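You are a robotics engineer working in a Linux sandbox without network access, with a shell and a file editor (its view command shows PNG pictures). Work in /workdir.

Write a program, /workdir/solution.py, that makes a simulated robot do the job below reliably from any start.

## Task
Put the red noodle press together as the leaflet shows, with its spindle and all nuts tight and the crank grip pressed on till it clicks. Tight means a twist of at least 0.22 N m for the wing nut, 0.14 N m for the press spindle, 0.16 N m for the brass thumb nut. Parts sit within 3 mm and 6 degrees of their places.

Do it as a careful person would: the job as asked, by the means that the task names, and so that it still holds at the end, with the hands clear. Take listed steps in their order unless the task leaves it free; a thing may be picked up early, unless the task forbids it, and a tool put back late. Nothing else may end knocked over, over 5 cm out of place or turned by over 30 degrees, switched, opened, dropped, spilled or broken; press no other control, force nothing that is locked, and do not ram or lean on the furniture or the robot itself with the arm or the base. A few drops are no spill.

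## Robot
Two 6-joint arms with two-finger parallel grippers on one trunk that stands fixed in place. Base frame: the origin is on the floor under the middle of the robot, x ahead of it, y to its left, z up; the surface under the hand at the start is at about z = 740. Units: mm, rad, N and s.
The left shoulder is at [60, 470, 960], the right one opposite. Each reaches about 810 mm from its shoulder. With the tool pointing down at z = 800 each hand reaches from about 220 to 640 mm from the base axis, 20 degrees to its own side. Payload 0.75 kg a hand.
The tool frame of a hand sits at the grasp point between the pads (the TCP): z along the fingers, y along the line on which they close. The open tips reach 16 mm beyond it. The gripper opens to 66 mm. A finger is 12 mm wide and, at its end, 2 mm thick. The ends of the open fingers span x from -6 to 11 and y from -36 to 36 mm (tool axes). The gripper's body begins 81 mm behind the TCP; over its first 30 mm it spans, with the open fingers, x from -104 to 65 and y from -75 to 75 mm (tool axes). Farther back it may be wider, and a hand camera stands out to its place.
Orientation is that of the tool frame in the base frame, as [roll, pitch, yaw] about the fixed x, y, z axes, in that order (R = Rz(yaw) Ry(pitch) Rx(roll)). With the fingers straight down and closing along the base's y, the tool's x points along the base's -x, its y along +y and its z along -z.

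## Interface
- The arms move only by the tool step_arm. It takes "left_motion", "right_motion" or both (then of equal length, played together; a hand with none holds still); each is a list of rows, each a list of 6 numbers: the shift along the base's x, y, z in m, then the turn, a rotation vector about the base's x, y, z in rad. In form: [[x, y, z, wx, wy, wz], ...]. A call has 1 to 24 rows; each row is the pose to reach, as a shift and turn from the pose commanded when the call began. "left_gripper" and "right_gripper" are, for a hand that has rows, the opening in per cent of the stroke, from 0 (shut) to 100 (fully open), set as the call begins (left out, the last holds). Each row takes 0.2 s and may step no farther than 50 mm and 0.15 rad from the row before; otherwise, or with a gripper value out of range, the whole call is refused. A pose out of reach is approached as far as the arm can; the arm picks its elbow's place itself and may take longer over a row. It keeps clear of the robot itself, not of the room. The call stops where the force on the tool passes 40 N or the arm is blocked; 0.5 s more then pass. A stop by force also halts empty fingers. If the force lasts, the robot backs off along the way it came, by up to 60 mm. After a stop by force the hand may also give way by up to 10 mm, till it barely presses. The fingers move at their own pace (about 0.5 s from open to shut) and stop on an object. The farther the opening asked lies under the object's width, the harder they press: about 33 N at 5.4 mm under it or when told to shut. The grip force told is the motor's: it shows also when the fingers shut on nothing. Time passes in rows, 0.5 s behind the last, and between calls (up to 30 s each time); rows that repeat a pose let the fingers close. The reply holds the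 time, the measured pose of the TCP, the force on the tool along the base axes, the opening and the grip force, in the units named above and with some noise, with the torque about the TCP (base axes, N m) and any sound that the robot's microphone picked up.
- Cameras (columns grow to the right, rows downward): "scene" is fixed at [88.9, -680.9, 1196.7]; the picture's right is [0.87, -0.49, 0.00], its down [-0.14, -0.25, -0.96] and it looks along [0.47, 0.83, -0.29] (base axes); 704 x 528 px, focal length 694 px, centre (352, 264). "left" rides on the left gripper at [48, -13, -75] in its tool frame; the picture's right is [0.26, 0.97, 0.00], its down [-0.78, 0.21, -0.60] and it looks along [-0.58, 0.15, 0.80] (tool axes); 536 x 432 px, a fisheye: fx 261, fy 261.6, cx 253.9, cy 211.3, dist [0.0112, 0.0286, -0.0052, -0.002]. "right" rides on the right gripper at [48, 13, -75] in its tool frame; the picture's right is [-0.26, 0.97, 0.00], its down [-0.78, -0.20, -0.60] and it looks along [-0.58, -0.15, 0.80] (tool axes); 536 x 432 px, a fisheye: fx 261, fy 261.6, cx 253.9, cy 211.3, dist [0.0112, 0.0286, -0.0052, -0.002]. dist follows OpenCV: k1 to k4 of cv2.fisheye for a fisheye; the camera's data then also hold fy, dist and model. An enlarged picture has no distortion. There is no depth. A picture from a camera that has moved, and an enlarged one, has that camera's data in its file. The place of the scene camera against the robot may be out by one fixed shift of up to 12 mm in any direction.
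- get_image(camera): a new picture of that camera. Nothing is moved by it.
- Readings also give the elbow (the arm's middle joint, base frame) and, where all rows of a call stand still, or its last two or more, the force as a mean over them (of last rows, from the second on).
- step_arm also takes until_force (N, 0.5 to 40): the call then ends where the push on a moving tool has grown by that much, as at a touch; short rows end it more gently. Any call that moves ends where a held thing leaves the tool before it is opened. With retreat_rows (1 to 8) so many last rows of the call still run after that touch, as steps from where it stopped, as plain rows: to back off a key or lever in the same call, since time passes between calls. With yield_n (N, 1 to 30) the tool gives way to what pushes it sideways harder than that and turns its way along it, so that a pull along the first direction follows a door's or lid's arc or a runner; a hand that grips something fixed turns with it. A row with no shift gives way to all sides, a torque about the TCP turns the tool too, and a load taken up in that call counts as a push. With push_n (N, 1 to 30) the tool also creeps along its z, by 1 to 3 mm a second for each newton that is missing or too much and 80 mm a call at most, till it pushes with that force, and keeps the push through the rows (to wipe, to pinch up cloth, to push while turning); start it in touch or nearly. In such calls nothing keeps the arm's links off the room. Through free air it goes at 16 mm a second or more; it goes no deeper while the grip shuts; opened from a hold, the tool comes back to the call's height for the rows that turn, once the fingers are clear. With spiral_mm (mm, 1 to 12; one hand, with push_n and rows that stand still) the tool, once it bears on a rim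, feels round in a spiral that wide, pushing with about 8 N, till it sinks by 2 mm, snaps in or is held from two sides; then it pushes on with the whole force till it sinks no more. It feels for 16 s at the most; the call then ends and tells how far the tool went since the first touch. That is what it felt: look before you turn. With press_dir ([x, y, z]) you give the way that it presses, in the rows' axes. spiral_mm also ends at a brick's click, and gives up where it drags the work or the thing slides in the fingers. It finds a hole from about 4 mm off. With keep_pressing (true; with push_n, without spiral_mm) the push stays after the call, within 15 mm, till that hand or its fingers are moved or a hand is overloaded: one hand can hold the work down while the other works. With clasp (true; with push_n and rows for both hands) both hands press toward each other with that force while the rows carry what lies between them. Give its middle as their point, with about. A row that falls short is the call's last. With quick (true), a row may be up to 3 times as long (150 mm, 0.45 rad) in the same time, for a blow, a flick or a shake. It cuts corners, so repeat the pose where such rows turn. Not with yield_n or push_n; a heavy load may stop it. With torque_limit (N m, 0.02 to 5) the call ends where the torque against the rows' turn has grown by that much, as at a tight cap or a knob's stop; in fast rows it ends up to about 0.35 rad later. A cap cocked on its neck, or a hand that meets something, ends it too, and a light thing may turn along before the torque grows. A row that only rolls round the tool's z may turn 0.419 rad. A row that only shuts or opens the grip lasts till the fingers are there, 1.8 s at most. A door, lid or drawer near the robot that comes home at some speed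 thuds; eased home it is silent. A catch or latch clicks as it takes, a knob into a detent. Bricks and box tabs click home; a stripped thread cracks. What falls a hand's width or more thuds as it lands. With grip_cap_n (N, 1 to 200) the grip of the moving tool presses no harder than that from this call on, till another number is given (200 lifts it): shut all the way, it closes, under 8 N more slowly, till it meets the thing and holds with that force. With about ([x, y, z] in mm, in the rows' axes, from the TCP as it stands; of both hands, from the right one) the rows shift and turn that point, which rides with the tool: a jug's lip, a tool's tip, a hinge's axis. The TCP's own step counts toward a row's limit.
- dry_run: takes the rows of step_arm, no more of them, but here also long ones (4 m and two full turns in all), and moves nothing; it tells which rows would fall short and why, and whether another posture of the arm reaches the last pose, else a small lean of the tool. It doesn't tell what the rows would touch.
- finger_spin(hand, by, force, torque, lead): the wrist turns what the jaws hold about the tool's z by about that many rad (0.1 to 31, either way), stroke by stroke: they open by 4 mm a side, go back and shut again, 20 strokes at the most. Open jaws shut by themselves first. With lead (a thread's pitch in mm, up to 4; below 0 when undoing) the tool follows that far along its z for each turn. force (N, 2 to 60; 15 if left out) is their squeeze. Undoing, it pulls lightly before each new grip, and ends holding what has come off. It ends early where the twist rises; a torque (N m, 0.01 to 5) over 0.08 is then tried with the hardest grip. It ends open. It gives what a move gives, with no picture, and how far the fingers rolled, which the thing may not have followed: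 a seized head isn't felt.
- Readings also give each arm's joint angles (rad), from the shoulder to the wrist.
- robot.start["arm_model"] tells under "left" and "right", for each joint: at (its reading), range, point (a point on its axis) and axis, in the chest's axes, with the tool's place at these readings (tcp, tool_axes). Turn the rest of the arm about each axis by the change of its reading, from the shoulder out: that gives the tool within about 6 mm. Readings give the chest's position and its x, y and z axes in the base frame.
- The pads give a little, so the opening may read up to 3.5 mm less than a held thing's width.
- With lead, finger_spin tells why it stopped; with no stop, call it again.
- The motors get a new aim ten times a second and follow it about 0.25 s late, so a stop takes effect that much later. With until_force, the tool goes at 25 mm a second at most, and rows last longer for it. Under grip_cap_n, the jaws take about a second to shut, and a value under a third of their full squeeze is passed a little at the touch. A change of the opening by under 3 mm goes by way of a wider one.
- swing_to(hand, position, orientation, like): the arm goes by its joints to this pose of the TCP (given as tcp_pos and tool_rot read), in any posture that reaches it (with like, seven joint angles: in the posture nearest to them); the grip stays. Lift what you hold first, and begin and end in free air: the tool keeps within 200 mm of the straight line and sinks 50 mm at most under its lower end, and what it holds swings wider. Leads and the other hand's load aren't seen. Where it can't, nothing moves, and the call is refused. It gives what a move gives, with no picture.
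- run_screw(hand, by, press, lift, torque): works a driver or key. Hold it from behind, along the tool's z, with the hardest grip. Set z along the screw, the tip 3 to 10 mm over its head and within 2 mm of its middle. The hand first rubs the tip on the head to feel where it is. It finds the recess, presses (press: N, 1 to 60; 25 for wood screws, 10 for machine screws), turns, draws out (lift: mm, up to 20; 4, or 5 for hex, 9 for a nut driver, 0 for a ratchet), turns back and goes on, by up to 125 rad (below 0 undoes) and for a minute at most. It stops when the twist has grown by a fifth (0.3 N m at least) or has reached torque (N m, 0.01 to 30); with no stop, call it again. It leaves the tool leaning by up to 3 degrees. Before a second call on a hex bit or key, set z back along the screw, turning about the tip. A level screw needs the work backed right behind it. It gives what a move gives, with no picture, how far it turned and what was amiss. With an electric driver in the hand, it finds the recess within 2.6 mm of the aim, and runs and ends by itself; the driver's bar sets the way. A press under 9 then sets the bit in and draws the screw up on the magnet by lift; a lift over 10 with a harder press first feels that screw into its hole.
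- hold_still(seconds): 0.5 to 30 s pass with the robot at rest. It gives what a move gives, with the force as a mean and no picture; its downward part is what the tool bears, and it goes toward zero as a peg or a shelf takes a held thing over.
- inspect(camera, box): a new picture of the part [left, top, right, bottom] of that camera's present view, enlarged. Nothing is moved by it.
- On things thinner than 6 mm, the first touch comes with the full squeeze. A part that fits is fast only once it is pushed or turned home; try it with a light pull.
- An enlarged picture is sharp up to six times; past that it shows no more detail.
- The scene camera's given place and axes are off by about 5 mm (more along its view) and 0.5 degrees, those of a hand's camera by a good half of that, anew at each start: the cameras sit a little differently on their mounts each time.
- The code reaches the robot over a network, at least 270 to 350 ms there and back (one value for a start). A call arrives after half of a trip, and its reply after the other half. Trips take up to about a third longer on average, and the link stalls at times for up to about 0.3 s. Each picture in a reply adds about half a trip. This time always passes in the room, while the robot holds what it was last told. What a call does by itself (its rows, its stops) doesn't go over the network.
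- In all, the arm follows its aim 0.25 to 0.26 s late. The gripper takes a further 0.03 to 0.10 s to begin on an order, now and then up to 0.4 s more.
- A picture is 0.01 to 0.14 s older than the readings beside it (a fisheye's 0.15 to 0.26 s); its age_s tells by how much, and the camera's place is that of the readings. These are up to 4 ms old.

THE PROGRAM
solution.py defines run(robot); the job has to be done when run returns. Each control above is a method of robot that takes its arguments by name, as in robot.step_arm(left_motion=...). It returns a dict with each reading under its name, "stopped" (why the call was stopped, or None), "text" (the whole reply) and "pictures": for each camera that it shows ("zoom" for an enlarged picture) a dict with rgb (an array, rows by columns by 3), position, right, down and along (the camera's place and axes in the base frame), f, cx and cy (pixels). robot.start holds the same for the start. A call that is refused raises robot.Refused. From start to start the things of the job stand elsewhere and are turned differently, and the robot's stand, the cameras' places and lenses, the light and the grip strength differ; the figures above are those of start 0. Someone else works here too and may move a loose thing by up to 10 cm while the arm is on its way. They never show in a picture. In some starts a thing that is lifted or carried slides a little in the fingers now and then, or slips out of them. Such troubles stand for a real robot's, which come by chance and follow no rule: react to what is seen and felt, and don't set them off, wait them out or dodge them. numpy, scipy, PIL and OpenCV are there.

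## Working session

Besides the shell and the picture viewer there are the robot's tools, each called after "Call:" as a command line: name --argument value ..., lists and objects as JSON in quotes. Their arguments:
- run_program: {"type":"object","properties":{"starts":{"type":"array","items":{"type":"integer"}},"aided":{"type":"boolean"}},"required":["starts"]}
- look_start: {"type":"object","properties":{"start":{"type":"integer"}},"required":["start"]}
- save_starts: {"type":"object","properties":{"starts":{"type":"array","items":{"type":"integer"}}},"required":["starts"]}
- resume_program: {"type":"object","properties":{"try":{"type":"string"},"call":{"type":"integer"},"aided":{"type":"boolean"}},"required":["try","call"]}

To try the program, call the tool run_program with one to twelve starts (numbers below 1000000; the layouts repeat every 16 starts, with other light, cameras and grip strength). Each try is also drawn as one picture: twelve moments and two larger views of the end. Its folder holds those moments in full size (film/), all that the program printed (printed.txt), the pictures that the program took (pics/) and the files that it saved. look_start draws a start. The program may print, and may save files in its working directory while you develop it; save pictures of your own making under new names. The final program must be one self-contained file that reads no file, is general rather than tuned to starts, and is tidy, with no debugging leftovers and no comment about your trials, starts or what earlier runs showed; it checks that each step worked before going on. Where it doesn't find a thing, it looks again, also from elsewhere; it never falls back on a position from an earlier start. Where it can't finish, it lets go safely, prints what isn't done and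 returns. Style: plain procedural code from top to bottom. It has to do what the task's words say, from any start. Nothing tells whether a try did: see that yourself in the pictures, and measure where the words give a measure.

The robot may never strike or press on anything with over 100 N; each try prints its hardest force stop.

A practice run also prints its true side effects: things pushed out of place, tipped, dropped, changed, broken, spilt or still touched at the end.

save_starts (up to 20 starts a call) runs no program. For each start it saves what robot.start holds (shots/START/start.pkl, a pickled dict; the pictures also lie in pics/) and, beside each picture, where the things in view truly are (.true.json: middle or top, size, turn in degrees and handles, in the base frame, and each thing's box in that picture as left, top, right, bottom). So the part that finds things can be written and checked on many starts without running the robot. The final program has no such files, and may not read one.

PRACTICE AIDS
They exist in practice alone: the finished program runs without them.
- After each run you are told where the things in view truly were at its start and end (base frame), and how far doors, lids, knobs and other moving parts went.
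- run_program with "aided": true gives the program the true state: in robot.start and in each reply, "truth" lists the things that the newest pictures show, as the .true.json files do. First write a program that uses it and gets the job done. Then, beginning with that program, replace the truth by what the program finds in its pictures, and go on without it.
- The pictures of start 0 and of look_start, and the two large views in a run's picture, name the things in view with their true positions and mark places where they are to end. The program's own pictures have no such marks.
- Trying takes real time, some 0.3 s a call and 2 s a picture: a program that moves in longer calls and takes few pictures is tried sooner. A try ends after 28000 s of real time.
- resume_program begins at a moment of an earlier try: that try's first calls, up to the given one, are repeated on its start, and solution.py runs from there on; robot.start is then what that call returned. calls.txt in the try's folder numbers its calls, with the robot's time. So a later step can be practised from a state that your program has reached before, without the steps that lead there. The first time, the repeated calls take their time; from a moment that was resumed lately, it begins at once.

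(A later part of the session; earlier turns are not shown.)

```bash
cd /workdir; cat src/a_base.py src/b_shapes.py src/c_fit.py src/d_parts.py
```

```text
"""Assemble the noodle press with two soft arms, guided by their hand cameras.

Lengths are in mm, angles in rad, poses are 4 x 4 matrices.
"""
import cv2
import numpy as np
from scipy.optimize import least_squares
from scipy.sparse.csgraph import dijkstra
from scipy.spatial import ConvexHull
from scipy.spatial.transform import Rotation

TABLE = 740.0
HANDS = ("left", "right")
UP = np.array([0.0, 0.0, 1.0])
DEG = np.pi / 180


# ---------------------------------------------------------------- poses

def frame(position=(0, 0, 0), turn=(0, 0, 0)):
    """The pose with this position and rotation vector."""
    pose = np.eye(4)
    pose[:3, :3] = cv2.Rodrigues(np.array(turn, float))[0]
    pose[:3, 3] = position
    return pose


def upright(x, y, z, yaw=0.0):
    return frame((x, y, z), (0, 0, yaw))


def inverse(pose):
    back = np.eye(4)
    back[:3, :3] = pose[:3, :3].T
    back[:3, 3] = -pose[:3, :3].T @ pose[:3, 3]
    return back


def carry(pose, points):
    return np.asarray(points, float) @ pose[:3, :3].T + pose[:3, 3]


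def rotation_vector(pose):
    return Rotation.from_matrix(pose[:3, :3]).as_rotvec()


def yaw_of(pose):
    return np.arctan2(pose[1, 0] - pose[0, 1], pose[0, 0] + pose[1, 1])


def lean_of(pose):
    return np.arccos(np.clip(pose[2, 2], -1, 1))


def standing(pose):
    return lean_of(pose) < 25 * DEG


def wrap(angle, period=2 * np.pi):
    return (angle + period / 2) % period - period / 2


def about(pivot, shift=(0, 0, 0), turn=(0, 0, 0)):
    """The motion that turns about the pivot and then shifts."""
    motion = frame(turn=turn)
    motion[:3, 3] = np.asarray(pivot) + shift - motion[:3, :3] @ pivot
    return motion


def length(vector):
    return np.linalg.norm(vector, axis=-1)


# ---------------------------------------------------------------- shapes
# A shape holds its edges (points and tangents), its round flanks and bulges, whose outline
# depends on the view, convex solids that hide what lies behind them, and blocks to keep
# clear of (middle, half sizes and the radius by which they are widened sideways).

def shape(*pieces):
    body = {key: [item for piece in pieces for item in piece.get(key, [])]
            for key in ("edges", "flanks", "bulges", "solids", "blocks")}
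    if body["blocks"]:
        blocks = np.array(body["blocks"])
        halves = blocks[:, 3:6] + blocks[:, 6:] * (1, 1, 0)
        body["bounds"] = np.array([(blocks[:, :3] - halves).min(0), (blocks[:, :3] + halves).max(0)])
    return body


def solid(corners):
    planes = ConvexHull(corners).equations
    return planes[np.unique(planes.round(4), axis=0, return_index=True)[1]]


def circle(radius, z, x=0.0, y=0.0, lobes=0.0):
    """A level circle; with lobes its radius swells by that share eight times round."""
    angle = np.linspace(0, 2 * np.pi, int(8 * radius) + 8, endpoint=False)
    ring = radius * (1 + lobes * np.cos(8 * angle)) * np.exp(1j * angle)
    step = (np.roll(ring, -1) - np.roll(ring, 1)) / 2
    return {"edges": [np.c_[x + ring.real, y + ring.imag, z + 0 * angle, step.real, step.imag, 0 * angle]]}


def line(start, end):
    start, end = np.array(start, float), np.array(end, float)
    count = int(length(end - start) + 0.37) + 1
    share = (np.arange(count)[:, None] + 0.5) / count
    return {"edges": [np.c_[start + share * (end - start), np.tile((end - start) / count, (count, 1))]]}


def lathe(profile, x=0.0, y=0.0, rims=None):
    """A turned body from (radius, z) pairs; rims lists the pairs that show as edges."""
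    pieces = [circle(*profile[i], x, y) for i in (range(len(profile)) if rims is None else rims)]
    ring = np.exp(2j * np.pi * np.arange(16) / 16)
    for (r0, z0), (r1, z1) in zip(profile, profile[1:]):
        if z1 > z0:
            corners = [(x + r * c.real, y + r * c.imag, z) for r, z in ((r0, z0), (r1, z1)) for c in ring]
            pieces.append({"flanks": [(x, y, r0, z0, r1, z1)], "solids": [solid(corners)],
                           "blocks": [(x, y, (z0 + z1) / 2, 0, 0, (z1 - z0) / 2, max(r0, r1))]})
    return shape(*pieces)


def prism(outline, z0, z1, pose=np.eye(4)):
    low, high = (carry(pose, [(x, y, z) for x, y in outline]) for z in (z0, z1))
    lines = [line(a, b) for ring in (low, high) for a, b in zip(ring, np.roll(ring, 1, 0))]
    lines += [line(a, b) for a, b in zip(low, high)]
    corners = np.r_[low, high]
    block = np.r_[(corners.max(0) + corners.min(0)) / 2, np.ptp(corners, axis=0) / 2, 0]
    return shape({"solids": [solid(corners)], "blocks": [block]}, *lines)


def hoop(inner, outer, z0, z1):
    """A flat ring, open in the middle."""
    turns = np.exp(2j * np.pi * np.arange(17) / 16)
    sectors = [solid([(r * c.real, r * c.imag, z) for r in (inner + 0.6, outer) for c in pair for z in (z0, z1)])
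               for pair in zip(turns, turns[1:])]
    return shape({**lathe([(outer, z0), (outer, z1)]), "solids": sectors}, circle(inner, z0), circle(inner, z1))


def box(x0, x1, y0, y1, z0, z1):
    return prism([(x0, y0), (x1, y0), (x1, y1), (x0, y1)], z0, z1)


# ---------------------------------------------------------------- fitting shapes to pictures

def prepare(picture):
    """Add the camera's pose and the colour gradients to a picture."""
    view = dict(picture)
    view["pose"] = np.eye(4)
    view["pose"][:3, :3] = Rotation.from_matrix(np.c_[view["right"], view["down"], view["along"]]).as_matrix()
    view["pose"][:3, 3] = view["position"]
    view["tone"] = cv2.GaussianBlur(view["rgb"].astype(np.float32) + 25, (0, 0), 0.9)
    return view


def project(view, points):
    x, y, z = np.moveaxis(carry(inverse(view["pose"]), points), -1, 0)
    if view.get("model") == "fisheye":
        radius = np.hypot(x, y) + 1e-9
        angle = np.arctan2(radius, z)
        scale = angle * np.polyval(np.r_[view["dist"][::-1], 1], np.minimum(angle, 1.5) ** 2) / radius
    else:
        scale = 1 / np.maximum(z, 1e-3)
    return np.stack([view["cx"] - 0.5 + view["f"] * x * scale,
                     view["cy"] - 0.5 + view.get("fy", view["f"]) * y * scale], -1)


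def hidden(eye, points, bodies):
    """Which points lie behind any of the bodies (shape, pose), seen from the eye."""
    result = np.zeros(len(points), bool)
    for body, pose in bodies:
        local, source = carry(inverse(pose), points), carry(inverse(pose), eye)
        for planes in body["solids"]:
            near = local @ planes[:, :3].T + planes[:, 3] + 0.15
            far = source @ planes[:, :3].T + planes[:, 3] + 0.15
            crossing = near / np.where(near == far, 1e-9, near - far)
            enter = np.where(near > 0, np.where(far < 0, crossing, 2), 0).max(1)
            leave = np.where((near <= 0) & (far > 0), crossing, 1).min(1)
            result |= enter < leave
    return result


def outline(body, eye):
    """Edge points and tangents of a shape for an eye given in its own frame."""
    edges = list(body["edges"])
    for x, y, r0, z0, r1, z1 in body["flanks"]:
        towards = complex(eye[0] - x, eye[1] - y)
        cos = (r0 + (r1 - r0) / (z1 - z0) * (eye[2] - z0)) / (abs(towards) + 1e-9)
        if abs(cos) < 1:
            for side in (1, -1):
                out = np.exp(1j * (np.angle(towards) + side * np.arccos(cos)))
                edges += line((x + r0 * out.real, y + r0 * out.imag, z0),
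                              (x + r1 * out.real, y + r1 * out.imag, z1))["edges"]
    for radius, z, flares in body["bulges"]:
        ring = circle(radius, z)["edges"][0]
        sight = eye - ring[:, :3]
        below, above = (ring[:, :2] * sight[:, :2]).sum(1) / radius > np.outer(flares, sight[:, 2])
        edges.append(ring[below != above])
    edges = np.concatenate(edges)
    return edges[:, :3], edges[:, 3:]


def visible_edges(view, bodies, others=(), count=500):
    """About count evenly spread points on the visible edges of the bodies, with their tangents."""
    eye = view["pose"][:3, 3]
    found = []
    for body, pose in bodies:
        points, tangents = outline(body, carry(inverse(pose), eye))
        found.append(np.c_[carry(pose, points), tangents @ pose[:3, :3].T])
    points, tangents = np.hsplit(np.concatenate(found), 2)
    pixels = project(view, points)
    inside = np.all((pixels > 4) & (pixels < np.array(view["tone"].shape[1::-1]) - 5), axis=1)
    travel = np.cumsum(length(project(view, points + tangents) - pixels) * inside)
    spacing = max(travel[-1] / (2 * count), 2.0)
    chosen = np.flatnonzero(np.diff(travel // spacing, prepend=0) > 0)
    chosen = chosen[~hidden(eye, points[chosen], list(bodies) + list(others))]
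    return points[chosen], tangents[chosen]


def image_normals(view, points, tangents):
    pixels = project(view, points)
    along = project(view, points + 0.1 * tangents) - pixels
    along /= length(along)[:, None] + 1e-12
    return pixels, along[:, ::-1] * (1, -1)


def edge_peaks(view, pixels, normals, reach):
    """Offsets and strengths of the colour steps along each normal."""
    steps = np.arange(-reach - 2, reach + 3)
    profile = 0
    for aside in (-2, 0, 2):
        spots = pixels[:, None] + steps[:, None] * normals[:, None] + aside * (normals[:, None, ::-1] * (1, -1))
        profile = profile + cv2.remap(view["tone"], spots.astype(np.float32), None, cv2.INTER_LINEAR,
                                      borderMode=cv2.BORDER_REPLICATE)
    change = (profile[:, 2:] - profile[:, :-2]) / 2
    slope = length(change)
    before, here, after = slope[:, :-2], slope[:, 1:-1], slope[:, 2:]
    contrast = length(change[:, 1:-1] / profile[:, 2:-2])
    peak = (here >= before) & (here > after) & (contrast > 0.012)
    offsets = steps[2:-2] + 0.5 * (before - after) / np.where(peak, before - 2 * here + after, 1)
    return offsets, peak * contrast / (contrast + 0.04)


def fit(view, bodies, pivot, freedom, others=(), reaches=(10, 5, 3), start=None):
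    """Move the bodies together till their edges lie on those of the picture.

    Each row of freedom is one standard deviation of a possible (shift, turn) about the pivot.
    Returns the motion, the share of edge points that found an edge, and the covariance of
    the shift and turn.
    """
    amounts = np.zeros(len(freedom)) if start is None else np.array(start, float)
    share, information = 0.0, np.eye(len(freedom))

    def motion_of(values):
        return about(pivot, *np.split(values @ freedom, 2))

    for reach in reaches:
        motion = motion_of(amounts)
        points, tangents = visible_edges(view, [(body, motion @ pose) for body, pose in bodies], others)
        if len(points) < 12:
            return motion, 0.0, freedom.T @ freedom
        pixels, normals = image_normals(view, points, tangents)
        offsets, strength = edge_peaks(view, pixels, normals, reach)
        points = carry(inverse(motion), points)
        slopes = np.stack([((project(view, carry(motion_of(amounts + 1e-3 * unit), points)) - pixels) * normals).sum(1)
                           for unit in np.eye(len(freedom))], 1) * 1e3
        rows, change = np.arange(len(points)), np.zeros(len(freedom))
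        for width in np.geomspace(0.6 * reach, max(0.25 * reach, 0.9), 6):
            gaps = offsets - (slopes @ change)[:, None]
            liking = strength * np.exp(-0.5 * (gaps / width) ** 2)
            best = liking.argmax(1)
            weights = liking[rows, best] / (3 * width) ** 2
            information = slopes.T @ (slopes * weights[:, None]) + np.eye(len(freedom))
            change = np.linalg.solve(information, slopes.T @ (weights * offsets[rows, best]) - amounts)
        amounts += change
        share = (strength * np.exp(-0.5 * ((offsets - (slopes @ change)[:, None]) / 1.2) ** 2)).max(1).mean()
    return motion_of(amounts), share, freedom.T @ np.linalg.inv(information) @ freedom


def edge_field(view, shrink):
    """How strongly each pixel of the shrunk picture is an edge, for 12 directions of the normal."""
    key = ("field", shrink)
    if key not in view:
        tone = cv2.resize(np.log(view["tone"]), None, fx=1 / shrink, fy=1 / shrink, interpolation=cv2.INTER_AREA)
        gx, gy = (cv2.Sobel(tone, cv2.CV_32F, *order, scale=1 / 8) for order in ((1, 0), (0, 1)))
        xx, yy, xy = (gx * gx).sum(2), (gy * gy).sum(2), (gx * gy).sum(2)
        power = np.sqrt(xx + yy)
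        power = power / (power + 0.04) / (xx + yy + 1e-9)
        angles = np.arange(12, dtype=np.float32) * np.float32(np.pi / 6)
        view[key] = np.stack([power * ((xx - yy) * np.cos(a) + 2 * xy * np.sin(a)) for a in angles])
    return view[key]


def edge_scores(view, pixels, normals, shrink):
    """Mean agreement of the picture's edges with sets of pixels (..., point, 2) and their normals."""
    field = edge_field(view, shrink)
    bins = np.rint(np.arctan2(normals[..., 1], normals[..., 0]) * 12 / np.pi).astype(int) % 12
    column, row = np.moveaxis(((pixels + 0.5) / shrink).astype(int), -1, 0)
    inside = (column >= 0) & (column < field.shape[2]) & (row >= 0) & (row < field.shape[1])
    return (field[bins, row * inside, column * inside] * inside).mean(-1)


def locate(view, bodies, pivot, freedom, others=(), tries=3):
    """Like fit, but first searches the whole range that the freedom allows."""
    points, tangents = visible_edges(view, bodies, others, count=160)
    if len(points) < 12:
        return np.eye(4), 0.0, freedom.T @ freedom
    pixels, normals = image_normals(view, points, tangents)
    flow = np.stack([project(view, carry(about(pivot, *np.split(1e-3 * row, 2)), points)) - pixels
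                     for row in freedom]) * 1e3
    modes, spread, _ = np.linalg.svd((flow * normals).sum(2) / np.sqrt(len(points)), full_matrices=False)
    for shrink in (2, 3, 4, 6, 8, 12):
        halves = np.floor(2.5 * spread / (0.8 * shrink)).astype(int)
        if np.prod(2 * halves + 1.0) < 25000:
            break
    grid = np.stack(np.meshgrid(*[np.arange(-n, n + 1) * 0.8 * shrink / (s + 1e-9)
                                  for n, s in zip(halves, spread)]), -1).reshape(-1, len(spread))
    grid = grid[length(grid) < 3.2]
    moved = pixels + np.tensordot(grid @ modes.T, flow, 1)
    scores = edge_scores(view, moved, normals, shrink) - 0.004 * length(grid) ** 2
    results = []
    for _ in range(tries):
        best = scores.argmax()
        if np.isinf(scores[best]):
            break
        results.append(fit(view, bodies, pivot, freedom, others, (2 * shrink + 2, shrink + 2, 3), modes @ grid[best]))
        scores[length((grid - grid[best]) * spread) < 2 * shrink] = -np.inf
    return max(results, key=lambda result: result[1])


# ---------------------------------------------------------------- the things of the job
# Each stands upright on z = 0 of its own frame. The stand's x points away from the robot.

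POST_Y = 58.0
SQUARE = [(1, 1), (1, -1), (-1, -1), (-1, 1)]
ON_EDGE = frame(turn=(np.pi / 2, 0, 0))
WING = [(7, 2.1), (18.6, 8.3), (19.8, 18.5), (16.5, 21.6), (6.6, 12)]

CORES = {
    "sieve": shape(lathe([(35, 0), (35, 14)]), circle(31.5, 14)),
    "die": lathe([(20.3, 0), (20.3, 6), (27, 6), (27, 16), (20.8, 16), (20.8, 25.5), (18.8, 28)], rims=[0, 2, 3, 5, 6]),
    "ring": hoop(21.3, 27, 0, 6.8),
    "barrel": shape(lathe([(26, 0), (26, 75)]), circle(22.7, 75)),
    "piston": lathe([(19.5, 0), (21, 1.8), (21, 33.1), (20.3, 34)], rims=[1, 2]),
    "cross head": shape(lathe([(12, 16), (12, 20)]), circle(7.3, 20)),
    "wing nut": shape(lathe([(8, 0), (8, 12)]), circle(4.7, 12)),
    "spindle": shape(lathe([(4.3, 0), (5.1, 0.8), (5.1, 22), (5.8, 22), (5.8, 85), (14, 85), (14, 99)], rims=[0, 5, 6]),
                     lathe([(3.85, 120), (3.85, 133), (2.8, 134.3)], rims=[2])),
    "wheel": shape(hoop(38, 45, 0, 10), lathe([(13, 0), (13, 22)], rims=[1])),
    "thumb nut": shape(lathe([(9, 0), (9, 7), (13.4, 7), (13.4, 18), (11.7, 20)], rims=[0, 2, 4]), circle(4.1, 20)),
    "crank grip": shape(lathe([(8, 0), (8, 22), (9, 29.7), (6, 36)], rims=[0, 3]), {"bulges": [(9, 29.7, (0.13, -0.48))]}),
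    "tub": lathe([(26, 0), (26, 56), (28, 56), (28, 68)], rims=[0, 2, 3]),
    "block": shape(box(-30, 30, -30, 30, 0, 49), circle(7.3, 49)),
}
PIN = lathe([(3.2, 10), (3.2, 30)], 40.5, 0)
DOUGH = shape(circle(22.5, 10), circle(22.5, 55), {"solids": lathe([(22, 10), (22, 55)])["solids"] + hoop(22.7, 26, 0, 75)["solids"]})
SHAPES = {
    **CORES,
    "sieve": shape(CORES["sieve"], box(-87.5, -33, -6.8, 6.8, 0, 16.6)),
    "barrel": shape({**hoop(22.7, 26, 0, 75), "solids": []}, DOUGH),
    "cross head": shape(CORES["cross head"], box(-15, 15, -73, 73, 0, 16),
                        circle(4.8, 16, 0, POST_Y), circle(4.8, 16, 0, -POST_Y)),
    "wing nut": shape(CORES["wing nut"],
                      *[prism([(side * x, z) for x, z in WING], -1.7, 1.7, ON_EDGE) for side in (1, -1)]),
    "spindle": shape(CORES["spindle"], box(-4.75, 4.75, -4.75, 4.75, 99, 120)),
    "wheel": shape(CORES["wheel"], PIN,
                   *[line((5.4 * a, 5.4 * b, 22), (5.4 * b, -5.4 * a, 22)) for a, b in SQUARE],
                   *[prism([(12, -3.7), (38.5, -3.7), (38.5, 3.7), (12, 3.7)], 1, 7.6, upright(0, 0, 0, k * np.pi / 2))
                     for k in range(4)]),
    "thumb nut": shape(lathe([(9, 0), (9, 7), (13.4, 7), (13.4, 18), (11.5, 20)], rims=[0]),
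                       *[circle(r, z, lobes=-0.03) for r, z in ((13.6, 7), (13.6, 18), (11.7, 20), (4.1, 20))]),
    "stand": shape(box(-54.7, 54.7, -89.5, 89.5, 0, 8), box(-36, 36, -72, 72, 62.3, 72), circle(21, 72),
                   box(35.7, 39.8, -40.2, 40.2, 8, 14.8),
                   *[lathe([(4.3, 8), (4.3, 10.4)], 43 * a, 78 * b, [1]) for a, b in SQUARE],
                   *[piece for side in (1, -1) for piece in (
                       box(-29.6, 29.6, side * 50.3, side * 65.3, 8, 62.3),
                       box(-39.8, 35.5, side * 36.5, side * 40.2, 8, 14.8),
                       lathe([(6.3, 72), (6.3, 200.2), (3.7, 200.2), (3.7, 229), (2.9, 230)],
                             0, side * POST_Y, [0, 1, 4]))]),
}
# The turn after which a thing looks the same again; round things aren't listed.
PERIODS = {"sieve": 2 * np.pi, "cross head": np.pi, "wing nut": np.pi, "spindle": np.pi / 2,
           "wheel": 2 * np.pi, "thumb nut": np.pi / 4, "block": np.pi / 2, "stand": np.pi}
# How a fallen part lies: the point of its axis over its spot, that point's height, and the axis' rise.
FALLEN = {"barrel": (37.5, 26, 0), "piston": (17, 21, 0), "wing nut": (10, 8, 0), "spindle": (67, 12, 6 * DEG),
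          "thumb nut": (12, 13.2, 0), "crank grip": (18, 8.6, 2 * DEG)}
# Brightness, redness and blueness against the table, the plainest things first.
TINTS = {"sieve": (-0.38, -0.4, 0.51), "wheel": (-0.8, -0.06, 0.15), "cross head": (-0.54, 0.47, 0.11),
         "ring": (-0.25, 0.4, -0.36), "die": (0.11, 0.06, -0.36), "piston": (0.32, -0.09, 0.12),
         "barrel": (-0.13, -0.04, 0.07), "thumb nut": (-0.19, 0.1, -0.41), "block": (-0.16, 0.08, -0.11),
         "crank grip": (-0.27, 0.07, -0.13), "wing nut": (-0.19, -0.05, 0.1)}
SEARCH_ORDER = tuple(TINTS) + ("spindle",)
# The leaflet's order. Each part has its mate, its seat in the mate's frame, and how far it goes in.
SEATS = {
    "sieve": ("stand", (0, 0, 8), 0),
    "die": ("stand", (0, 0, 66), 6),
    "ring": ("die", (0, 0, 16), 12),
    "barrel": ("die", (0, 0, 22.8), 5.2),
    "piston": ("barrel", (0, 0, 55), 20),
    "cross head": ("stand", (0, 0, 200.2), 30),
    "wing nut 1": ("stand", (0, POST_Y, 216.2), 14),
    "wing nut 2": ("stand", (0, -POST_Y, 216.2), 14),
    "spindle": ("cross head", (0, 0, -20), 40),
    "wheel": ("spindle", (0, 0, 98.7), 35.5),
    "thumb nut": ("spindle", (0, 0, 120.5), 14),
    "crank grip": ("wheel", (40.5, 0, 10), 20),
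}
PARTS = tuple(SEATS)
# The pitch of each thread, and how far above its seat the part meets it.
THREADS = {"wing nut": (1.25, 8.0), "spindle": (4.0, 12.0), "thumb nut": (1.25, 8.0)}
CATCH = 2.5  # how far above its seat the crank grip meets its catch


def kind_of(name):
    return name.rstrip(" 0123456789")


def bodies_of(job, without=()):
    """(shape, pose) of all things that stand on the table or sit on the press."""
    return [(SHAPES[kind_of(name)], pose) for name, pose in job["things"].items() if name not in without]


def press_bodies(job, without=None):
    return [(SHAPES[kind_of(name)], job["things"][name]) for name in ["stand"] + job["fitted"] if name != without]
```

```bash
cd /workdir; cat src/e_arm.py src/f_move.py src/g_look.py
```

```text
# ---------------------------------------------------------------- the arm and the room it needs
# Joints: waist, shoulder, elbow, forearm roll, wrist pitch, wrist roll.

UPPER_ARM, FOREARM, HAND = np.array([59.55, 0, 300]), 300.0, 199.74
JOINT_AXES = (2, 1, 1, 2, 1, 2)
JOINT_LOW = np.array([-2.6, -1.6, 0.5, -2.85, 0.25, -2.85])
JOINT_HIGH = np.array([2.6, 1.16, 2.9, 2.85, 2.05, 2.85])
STROKE = 66.0
DECK = (181.0, 837.0)  # front and top of the plate that the arms stand on
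TIP = np.array([2.6, 0.0, 16.0])


def turning(axis, angles):
    """Poses turned by the angles about one of the coordinate axes."""
    poses = np.tile(np.eye(4), np.shape(angles) + (1, 1))
    a, b = (axis + 1) % 3, (axis + 2) % 3
    poses[..., a, a] = poses[..., b, b] = np.cos(angles)
    poses[..., b, a] = np.sin(angles)
    poses[..., a, b] = -poses[..., b, a]
    return poses


def links(arm, joints):
    """The frame behind each joint, and last that of the tool."""
    frames, pose = [], frame(arm["shoulder"])
    for index, reach in enumerate((0 * UP, UPPER_ARM, FOREARM * UP, 0 * UP, 0 * UP, HAND * UP)):
        frames.append(pose @ turning(JOINT_AXES[index], joints[..., index]))
        pose = frames[-1] @ frame(reach)
    return frames + [pose]


def tool_at(arm, joints):
    return links(arm, joints)[-1]


def joints_for(arm, poses):
    """The joints that give the tool these poses, with the elbow up and the wrist bent forward."""
    wrist = poses[..., :3, 3] - HAND * poses[..., :3, 2] - arm["shoulder"]
    upper, kink = length(UPPER_ARM), np.arctan2(UPPER_ARM[0], UPPER_ARM[2])
    waist = np.arctan2(wrist[..., 1], wrist[..., 0])
    bend = np.arccos(np.clip((length(wrist) ** 2 - upper ** 2 - FOREARM ** 2) / (2 * upper * FOREARM), -1, 1))
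    rise = (np.arctan2(length(wrist[..., :2]), wrist[..., 2])
            - np.arctan2(FOREARM * np.sin(bend), upper + FOREARM * np.cos(bend)))
    rest = turning(1, -rise - bend) @ turning(2, -waist) @ poses
    return np.stack([waist, rise - kink, bend + kink, np.arctan2(rest[..., 1, 2], rest[..., 0, 2]),
                     np.arccos(np.clip(rest[..., 2, 2], -1, 1)), np.arctan2(rest[..., 2, 1], -rest[..., 2, 0])], -1)


def in_range(joints):
    return np.all((joints > JOINT_LOW) & (joints < JOINT_HIGH), axis=-1)


def strain(joints):
    """A cost for postures in which the arm is nearly stretched or the wrist nearly straight."""
    return (3 * np.maximum(1.15 - joints[..., 2], 0) ** 2 + 3 * np.maximum(0.7 - joints[..., 4], 0) ** 2
            + 0.05 * joints[..., 3] ** 2 + 0.02 * joints[..., 5] ** 2)


def heading(azimuth, tilt):
    """The tool's turn with its fingers tilted from straight down toward the azimuth, camera below."""
    return turning(2, azimuth) @ turning(1, np.pi - np.asarray(tilt))


def shifted(poses, shift):
    poses = np.array(poses) + np.zeros(np.shape(shift)[:-1] + (4, 4))
    poses[..., :3, 3] += shift
    return poses


def rest_pose(arm):
    return shifted(heading(0, 0.3), arm["shoulder"] + (220, 0, 130))


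def other_arm(job, arm):
    return job["arms"][HANDS[1 - HANDS.index(arm["hand"])]]


def finger_corners(opening, z):
    """The corners of both fingers' sections at the given z of the tool."""
    wide = np.interp(z, (-81, -60, -52, 16), (22, 26, 27, 5.6))
    inner, outer = np.interp(z, (-81, 16), (7, 0)), np.interp(z, (-81, -48, 16), (26, 26, 2))
    return np.array([[(TIP[0] + x * wide, side * (opening / 2 + y), z) for x in (-1, 1) for y in (inner, outer)]
                     for side in (1, -1)])


def fingertips(opening):
    """The three edges of each fingertip that the hand's camera sees against the room."""
    edges = (((7.0, 0, 16.4), (-1.6, 0, 16.4)), ((-2.6, 0.1, 15.4), (-10.4, 2.2, -9.6)), ((8.0, 2, 15.4), (13.5, 12, -9.6)))
    return shape(*[line(*[(x, side * (opening / 2 + y), z) for x, y, z in edge]) for edge in edges for side in (1, -1)])


def fingers(opening):
    """The fingers as a shape that hides things, drawn a little thicker than they are."""
    corners = np.concatenate([finger_corners(opening, z) for z in (-81, -52, 16)], 1)
    swell = 1.2 * np.array([(a, b, c) for a, b in SQUARE for c in (1, -1)])
    return shape({"solids": [solid((finger[:, None] + swell).reshape(-1, 3)) for finger in corners]})


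def hand_balls(arm, opening):
    """Balls (x, y, z, radius) in the tool frame that cover the hand."""
    corners = np.stack([finger_corners(opening, z) for z in (16, 9, 2, -6, -14, -23, -32, -41, -50, -60, -70)])
    points = np.concatenate([corners.reshape(-1, 3), corners[:, :, 1::2].mean(2).reshape(-1, 3)])
    rail = [(x, y, -93, 13) for x in (-8, 13) for y in np.linspace(-66, 66, 9)]
    wrist = [(-8, 0, -120, 25), (8, 0, -120, 25), (0, 0, -145, 32), (0, 0, -172, 33), (0, 0, -200, 38), (-48, 0, -127, 20)]
    housing = [(x, y, z, 17) for x, z in ((-72, -130), (-90, -115), (-92, -128)) for y in (-10, 10)]
    camera = [(55, arm["lens"][1, 3], -80, 12), (38, arm["lens"][1, 3], -80, 7)]
    return np.r_[np.c_[points, np.zeros(len(points))], rail, wrist, housing, camera]


def distance_to(bodies, points, reach=90.0):
    """Signed distance of the points from the nearest of the bodies, or the reach where none lies within it."""
    reach = reach + np.zeros(points.shape[:-1])
    nearest = reach.copy()
    for body, pose in bodies:
        middle, half = body["bounds"].mean(0), np.ptp(body["bounds"], axis=0) / 2
        beyond = abs(points - carry(pose, middle)) - abs(pose[:3, :3]) @ half
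        near = np.maximum(np.maximum(beyond[..., 0], beyond[..., 1]), beyond[..., 2]) < reach
        if near.any():
            x, y, z, dx, dy, dz, radius = np.array(body["blocks"], np.float32).T[:, :, None]
            local = carry(inverse(pose), points[near]).astype(np.float32).T
            x, y, z = abs(local[0] - x) - dx, abs(local[1] - y) - dy, abs(local[2] - z) - dz
            aside = np.hypot(np.maximum(x, 0), np.maximum(y, 0)) + np.minimum(np.maximum(x, y), 0) - radius
            gaps = np.hypot(np.maximum(aside, 0), np.maximum(z, 0)) + np.minimum(np.maximum(aside, z), 0)
            nearest[near] = np.minimum(nearest[near], gaps.min(0))
    return nearest


def rim_of(kind, pose):
    return carry(pose, np.concatenate(SHAPES[kind]["edges"])[::7, :3])


def clearance(job, arm, joints, opening, bodies, load=None, enough=24.0):
    """For each posture, the least room between the arm, with its load (name, pose in the tool), and all else."""
    frames = links(arm, joints)
    balls = hand_balls(arm, opening)
    if load:
        points = rim_of(kind_of(load[0]), load[1])
        balls = np.r_[balls, np.c_[points, np.zeros(len(points))]]
    centres = balls[:, :3] @ np.swapaxes(frames[-1][..., :3, :3], -1, -2) + frames[-1][..., None, :3, 3]
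    share = np.array([[0.4], [0.55], [0.7], [0.85]])
    forearm = frames[2][..., None, :3, 3] * (1 - share) + frames[3][..., None, :3, 3] * share
    centres = np.concatenate([centres, forearm], -2)
    radii, tips = np.r_[balls[:, 3], [40] * 4], np.r_[balls[:, 2] > 0, [False] * 4]
    x, y, z = np.moveaxis(carry(inverse(job["things"]["stand"]), centres), -1, 0)
    table, leaflet, cupboard = z + 5.5 * tips, 175 + 0.45 * z - x, np.maximum.reduce([370 - y, z - 260, -60 - x])
    unseen = np.maximum(y + 360, z - 110)
    misread = np.minimum(tool_at(arm, joints - arm["offsets"]) - frames[-1], 0)[..., None, :3, 3]
    deck = ((centres + misread)[..., ::2] - DECK).max(-1)
    parked = length(centres - carry(rest_pose(other_arm(job, arm)), (-20, 0, -90))) - 125
    gaps = np.minimum.reduce([distance_to(bodies, centres, radii + enough), table, leaflet, cupboard, unseen, deck, parked])
    return (gaps + 2.5 * tips - radii).min(-1)


# ---------------------------------------------------------------- moving
# An arm's true joints are its readings plus fixed offsets, which are found from pictures.
# Its soft motors are aimed past the goal by their sag and, in the way they turn, their friction.

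FRICTION = np.array([0.0053, 0.011, 0.009, 0.0025, 0.003, 0.004])
SOFTNESS = np.array([0, 0.033, 0.035, 0.12, 0.07, 0.27]) / 1000
HAND_WEIGHT = 4.5


class Setback(Exception):
    """A step didn't work out; the text tells what was seen or felt."""


def sag(arm, joints, middle=(-12, 0, -125)):
    """How far the joints give under the hand's weight, or under as much at another point of the tool."""
    frames = links(arm, joints)
    weight = frames[-1][..., :3, :] @ (*middle, 1)
    return SOFTNESS * np.stack([(np.cross(weight - pose[..., :3, 3], -UP) * pose[..., :3, axis]).sum(-1)
                                for pose, axis in zip(frames, JOINT_AXES)], -1)


def take_readings(job, reply):
    for hand, arm in job["arms"].items():
        read = np.array(reply[hand + "_joint angles"])[[0, 1, 3, 4, 5, 6]] * arm["signs"]
        pose = frame(reply[hand + "_tcp_pos"], Rotation.from_euler("xyz", reply[hand + "_tool_rot"]).as_rotvec())
        finer = joints_for(arm, pose)
        arm["read"] = finer if abs(finer - read).max() < 0.02 else read
        arm["opening"] = reply[hand + "_gripper_width"]
        arm["force"], arm["moment"] = np.array(reply[hand + "_force"]), np.array(reply[hand + "_moment"])
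    job["heard"] += str(reply.get("heard", ""))
    return reply


def joints_now(arm):
    return arm["read"] + arm["offsets"]


def tool_now(arm):
    return tool_at(arm, joints_now(arm))


def forget_aim(arm):
    """After a stop the motors' aim is only roughly known; the next free move tells it better."""
    arm["aim"] = arm["read"] - sag(arm, arm["read"])
    arm["drag"], arm["drift"], arm["trust"] = np.zeros(6), np.zeros(6), 0.15


def drive(job, arm, path, opening=None, wait=0, since=None, push=0.0, **options):
    """Run through the true joints of the path, a row each, after wait rows for the fingers to move.

    In touch with something the arm lags behind, so since gives the goal of the move before,
    and push the force (N) with which the fingertips are to bear down, for each row or for all.
    """
    path, job["last arm"] = np.reshape(path, (-1, 6)), arm
    aims, before = [arm["aim"]] * wait, joints_now(arm) if since is None else since
    for joints, force in zip(path, np.broadcast_to(push, len(path))):
        arm["drag"] = np.clip(arm["drag"] + (joints - before) / 0.0016, -1, 1)
        give = sag(arm, joints) - sag(arm, joints, TIP) * force / HAND_WEIGHT
        aims.append(joints - arm["offsets"] - give + FRICTION * arm["drag"] - arm["drift"])
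        before = joints
    if opening is not None:
        options[arm["hand"] + "_gripper"] = float(np.clip(100 * opening / STROKE, 0, 100))
    rows, most = [], 2.9 if options.get("quick") else 0.97
    for start, end in zip([arm["aim"]] + aims, aims):
        a, b = tool_at(arm, start), tool_at(arm, end)
        count = int(max(length((b - a)[:3, 3]) / 48, length(rotation_vector(b @ inverse(a))) / 0.147) / most) + 1
        rows += [start + (end - start) * (k + 1) / count for k in range(count)]
    while rows:
        origin, batch, rows = tool_at(arm, arm["aim"]), rows[:24], rows[24:]
        motion = [np.r_[(pose - origin)[:3, 3] / 1000, rotation_vector(pose @ inverse(origin))].tolist()
                  for pose in tool_at(arm, np.array(batch))]
        reply = take_readings(job, job["robot"].step_arm(**{arm["hand"] + "_motion": motion}, **options))
        arm["aim"] = batch[-1]
        if "as far as the arm can" in reply["text"]:
            reply["stopped"] = reply["stopped"] or "out of reach"
        if reply["stopped"]:
            forget_aim(arm)
            return reply
    if since is None and len(path):
        surprise = arm["read"] - sag(arm, arm["read"]) - arm["aim"] + FRICTION * arm["drag"] - arm["drift"]
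        arm["drift"] += surprise - arm["trust"] * np.clip(surprise, -0.01, 0.01)
        arm["trust"] = min(arm["trust"] + 0.25, 0.65)
    return reply


def go(job, arm, path, opening=None, **options):
    """Drive a path on which nothing should stop the hand."""
    reply = drive(job, arm, path, opening, **options)
    if reply["stopped"]:
        raise Setback("the %s hand was stopped: %s" % (arm["hand"], reply["stopped"]))


def straight(arm, start, end, step=12.0):
    """The joints along the straight way between two poses of the tool, the start left out."""
    shift, turn = (end - start)[:3, 3], rotation_vector(end @ inverse(start))
    count = int(max(length(shift), 250 * length(turn)) / step) + 1
    return joints_for(arm, np.array([about(start[:3, 3], shift * k / count, turn * k / count) @ start
                                     for k in range(1, count + 1)]))


def sweep(arm, start, end, step):
    """Evenly spaced joints from start to end, so that the tool goes about step mm between them."""
    poses = tool_at(arm, np.linspace(start, end, 9))
    travel = max(max(length((b - a)[:3, 3]), 310 * length(rotation_vector(b @ inverse(a))))
                 for a, b in zip(poses, poses[1:]))
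    count = int(max(8 * travel, 150 * abs(end - start).max()) / step) + 1
    return np.linspace(start, end, count + 1)[1:]


def glide(job, arm, pose, step=12.0, **options):
    go(job, arm, straight(arm, tool_now(arm), pose, step), **options)


def settle(job, arm, pose, within, point=(0, 0, 8), tries=6):
    """Go to the pose in free air and nudge till the given point of the tool is that near; returns its miss."""
    for attempt in range(tries):
        glide(job, arm, pose, 8.0)
        miss = length((carry(tool_now(arm), point) - carry(pose, point)) * (1, 1, 0.6))
        if miss < within + 0.1 * attempt:
            break
    return miss


def clear_chain(job, arm, stops, opening, tolls):
    """The shortest chain of clear legs from the first of the stops to the second, or None.

    Each leg tried gets a toll: 1 if it has ample room, 1.6 if it is tight, and 0 if it is barred.
    """
    bodies = bodies_of(job)
    room = clearance(job, arm, stops, opening, bodies, arm["load"])
    costs = length((stops[:, None] - stops) * (500, 450, 350, 120, 200, 100)) + 60
    costs[2:][room[2:] < min(7, room[:2].min())] = 0
    for leg, toll in tolls.items():
        costs[leg] *= toll
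    for _ in range(250):
        way, previous = dijkstra(costs, indices=0, return_predecessors=True)
        if np.isinf(way[1]):
            break
        chain = [1]
        while chain[0]:
            chain.insert(0, previous[chain[0]])
        legs = [leg for leg in zip(chain, chain[1:]) if leg not in tolls]
        if not legs:
            return stops[chain]
        for a, b in legs:
            path = sweep(arm, stops[a], stops[b], 10)
            gone, along = 10 * np.arange(1, len(path) + 1), clearance(job, arm, path, opening, bodies, arm["load"])
            ample, tight = (np.all(along > np.minimum(np.minimum(room[a] + rise * gone, room[b] + rise * (gone[-1] - gone))
                                                      - 2.5, most)) for rise, most in ((0.1, 18), (0.025, 11)))
            tolls[a, b] = 1 if ample else 1.6 * tight
            costs[a, b] *= tolls[a, b]
    return None


def route(job, arm, goal, opening):
    """Waypoints in joints from here to the goal that keep clear of everything known."""
    stops = [joints_now(arm), goal]
    ends, poses = tool_at(arm, np.array(stops)), []
    for pose in ends:
        inward, back = (arm["shoulder"] - pose[:3, 3]) * (1, 1, 0), -pose[:3, 2] * (1, 1, 0)
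        poses += [shifted(pose, shift) for shift in (
            40 * UP, 125 * UP, 80 * UP - 40 * pose[:3, 2], 30 * UP - 90 * pose[:3, 2], 120 * back, (-70, 0, 0), (-120, 0, 30),
            (-170, 0, 90), 160 * UP + 0.1 * inward, 280 * UP + 0.25 * inward, 60 * UP + 0.25 * inward)]
    poses += [shifted(heading(0, 0.3), (x, y * arm["shoulder"][1], 1080)) for x in (220, 330) for y in (0.2, 0.7)]
    chance, tolls = job["chance"], {}
    for spread in (30, 50, 80, 120, 0):
        stops += [joints for joints in joints_for(arm, np.array(poses)) if in_range(joints)]
        chain = clear_chain(job, arm, np.array(stops), opening, tolls)
        if chain is not None:
            return chain
        poses = [about(pose[:3, 3], spread * chance.normal((-0.5, 0, 0.7), 0.8), spread * chance.normal(0, 0.003, 3)) @ pose
                 for pose in ends for _ in range(25)]
    raise Setback("there is no clear way for the hand")


def travel(job, arm, pose, opening=None):
    """Take the tool to the pose by a clear way, the slower the less room there is, with the other arm out of it."""
    if length((pose - rest_pose(arm))[:3, 3]) > 1:
        park(job, other_arm(job, arm))
    widest = max(arm["opening"], opening or 0)
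    stops = route(job, arm, joints_for(arm, pose), widest)
    path = np.concatenate([stops[:1]] + [sweep(arm, a, b, 4.0) for a, b in zip(stops, stops[1:])])
    pace = np.clip(1.5 * clearance(job, arm, path, widest, bodies_of(job), arm["load"]), 12, 24 if arm["load"] else 36)
    rows = np.cumsum(4.0 / pace) - 4.0 / pace[0]
    marks = np.r_[np.arange(1, rows[-1] - 0.6), np.maximum(rows[-1] - (0.3, 0.05, 0), 0)]
    go(job, arm, np.stack([np.interp(marks, rows, joint) for joint in path.T], 1), opening)


def park(job, arm):
    if length((tool_now(arm) - rest_pose(arm))[:3, 3]) > 40:
        travel(job, arm, rest_pose(arm))


def start_job(robot):
    job = {"robot": robot, "arms": {}, "things": {}, "fitted": [], "cleared": [], "misses": [], "headroom": 180,
           "heard": "", "chance": np.random.default_rng(0)}
    for hand in HANDS:
        job["arms"][hand] = {
            "hand": hand, "signs": np.array([-1, 1, 1, -1, 1, -1]) if hand == "left" else np.ones(6),
            "shoulder": np.add(robot.start["arm_model"][hand]["point"][1], robot.start["chest position"]).round(),
            "offsets": np.zeros(6), "mount": np.eye(4), "sightings": [], "finger sightings": [], "load": None}
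    take_readings(job, robot.start)
    for hand, arm in job["arms"].items():
        arm["lens"] = inverse(tool_at(arm, arm["read"])) @ prepare(robot.start["pictures"][hand])["pose"]
        arm["optics"] = {key: value for key, value in robot.start["pictures"][hand].items() if key != "rgb"}
        forget_aim(arm)
        arm["trust"] = 0.65
    return job


# ---------------------------------------------------------------- looking

def camera_now(arm):
    return {**arm["optics"], "pose": tool_now(arm) @ arm["mount"] @ arm["lens"]}


def place_view(arm, view):
    """Give a hand camera's view its true pose, as far as the arm is calibrated by now."""
    tool = tool_at(arm, view["read"] + arm["offsets"]) @ arm["mount"]
    view["pose"] = tool @ inverse(tool_at(arm, view["read"])) @ view["told"]
    view["fingers"] = [(fingers(view["opening"]), tool_at(arm, view["read"] + arm["offsets"]))]
    return view


def photograph(job, arm, points=None, border=12):
    """A view from the hand's camera, enlarged to the given points if these lie close enough together."""
    if points is not None:
        pixels = np.clip(project(camera_now(arm), points), 0, (536, 432))
        middle, half = (pixels.max(0) + pixels.min(0)) / 2, np.maximum(np.ptp(pixels, axis=0) / 2 + border, 40)
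    if points is None or half.max() > 175:
        picture = job["robot"].get_image(camera=arm["hand"])["pictures"][arm["hand"]]
    else:
        window = np.clip(np.r_[middle - half, middle + half], 0, (536, 432, 536, 432))
        picture = job["robot"].inspect(camera=arm["hand"], box=[int(v) for v in window])["pictures"]["zoom"]
    view = prepare(picture)
    view.update(hand=arm["hand"], read=arm["read"], opening=arm["opening"], told=view["pose"])
    return place_view(arm, view)


def ball_points(middle, radius):
    return middle + radius * np.r_[np.eye(3), -np.eye(3)]


def viewpoint(job, arm, target, distance, elevation, swing=0.0, roll=0.0):
    """The pose of the tool that comes nearest to seeing the target from the wished side, above the fingertips."""
    radial = np.arctan2(*(target - arm["shoulder"])[1::-1])
    changes = np.stack(np.meshgrid(np.arange(-4, 5) * 0.15, np.arange(-4, 4) * 0.1, np.arange(4) * 0.15), -1).reshape(-1, 3)
    turns = heading(radial + swing + changes[:, 0], np.pi / 2 - elevation - changes[:, 1] - 0.3) @ turning(2, roll)
    sight = turns[:, :3, :3] @ ((-0.2, 0.22 * np.sign(arm["lens"][1, 3]), 0.95) if arm["load"] else (-0.3, 0, 0.95))
    poses = shifted(turns, target - sight * distance * (1 + changes[:, 2:]) - turns[:, :3, :3] @ arm["lens"][:3, 3])
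    joints = joints_for(arm, poses)
    costs = np.where(in_range(joints), (changes ** 2) @ (1, 2, 2) + 0.3 * strain(joints), np.inf)
    for index in np.argsort(costs)[:80]:
        if (np.isfinite(costs[index]) and poses[index, 2, 3] > TABLE + job["headroom"]
                and clearance(job, arm, joints[index], STROKE, bodies_of(job), arm["load"], 32) > 30):
            return poses[index]
    return None


def view_from(job, arm, target, distance, elevation, swing=0.0, roll=0.0, spread=0.5):
    """Go to such a viewpoint and take in what lies within the spread (rad) of the target."""
    pose = viewpoint(job, arm, target, distance, elevation, swing, roll)
    if pose is None:
        return None
    travel(job, arm, pose, None if arm["load"] else STROKE)
    view = photograph(job, arm, ball_points(target, spread * length(target - camera_now(arm)["pose"][:3, 3])), 0)
    if arm["load"]:
        view["fingers"].append((SHAPES[kind_of(arm["load"][0])], tool_now(arm) @ arm["load"][1]))
    return view


def calibrate(job):
    """Find the stand's place, the joints' offsets and the cameras' seats that best explain all sightings."""
    stand = job["things"]["stand"]
    spreads = np.r_[15, 15, 0.1, np.tile([0.03] * 3 + [0.08] * 3 + [4] * 3 + [0.005] * 3, 2)]
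    start = job.setdefault("calibration", np.zeros(27))
    guess = job.setdefault("stand guess", stand)

    def apply(values):
        values = values * spreads
        job["things"]["stand"] = upright(*(guess[:2, 3] + values[:2]), TABLE, yaw_of(guess) + values[2])
        for arm, own in zip(job["arms"].values(), values[3:].reshape(2, 12)):
            arm["offsets"], arm["mount"] = own[:6], about(arm["lens"][:3, 3], own[6:9], own[9:])

    def misfit(values):
        apply(values)
        gaps = [values]
        for arm in job["arms"].values():
            for seen, weights in arm["finger sightings"]:
                gap = arm["mount"] @ seen
                gaps.append(weights @ np.r_[carry(gap, TIP) - TIP, rotation_vector(gap)])
            for read, seen, weights in arm["sightings"]:
                gap = tool_at(arm, read + arm["offsets"]) @ arm["mount"] @ seen @ inverse(job["things"]["stand"])
                pivot = tool_at(arm, read)[:3, 3]
                gaps.append(weights @ np.r_[carry(gap, pivot) - pivot, rotation_vector(gap)])
        return np.concatenate(gaps)

    job["calibration"] = least_squares(misfit, start, loss="soft_l1", f_scale=2, ftol=1e-4).x
    apply(job["calibration"])


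def weights_for(covariance, slack):
    return np.linalg.inv(np.linalg.cholesky(covariance + np.diag(np.repeat(slack, 3)) ** 2))


def sight_fingers(job, arm):
    """Find the fingertips in the hand's own camera, which tells how that sits on the hand."""
    view = photograph(job, arm, carry(tool_now(arm), finger_corners(arm["opening"], 16).reshape(-1, 3)), 45)
    view["pose"] = inverse(tool_at(arm, view["read"])) @ view["told"]
    freedom = np.diag([5] * 3 + [0.005] * 3)
    motion, share, spread = locate(view, [(fingertips(arm["opening"]), np.eye(4))], TIP, freedom, tries=8)
    if share > 0.65:
        arm["finger sightings"].append((motion, weights_for(spread, (0.3, 0.01))))
        calibrate(job)


def sight_stand(job, arm, view):
    """Find the stand in a hand camera's view and let that improve the calibration."""
    doubt = (1.0, 0.4, 0.25)[min(len(arm["sightings"]), 2)]
    pivot, stand = tool_at(arm, view["read"])[:3, 3], job["things"]["stand"]
    for scale in (doubt, 1.3):
        motion, share, spread = locate(view, [(SHAPES["stand"], stand)], pivot,
                                       scale * np.diag([12, 12, 9, 0.06, 0.06, 0.06]), view["fingers"], 8)
        if share > 0.52:
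            tool = tool_at(arm, view["read"] + arm["offsets"]) @ arm["mount"]
            arm["sightings"].append((view["read"], inverse(tool) @ motion @ stand, weights_for(spread, (0.4, 0.002))))
            calibrate(job)
            return True
    return False
```

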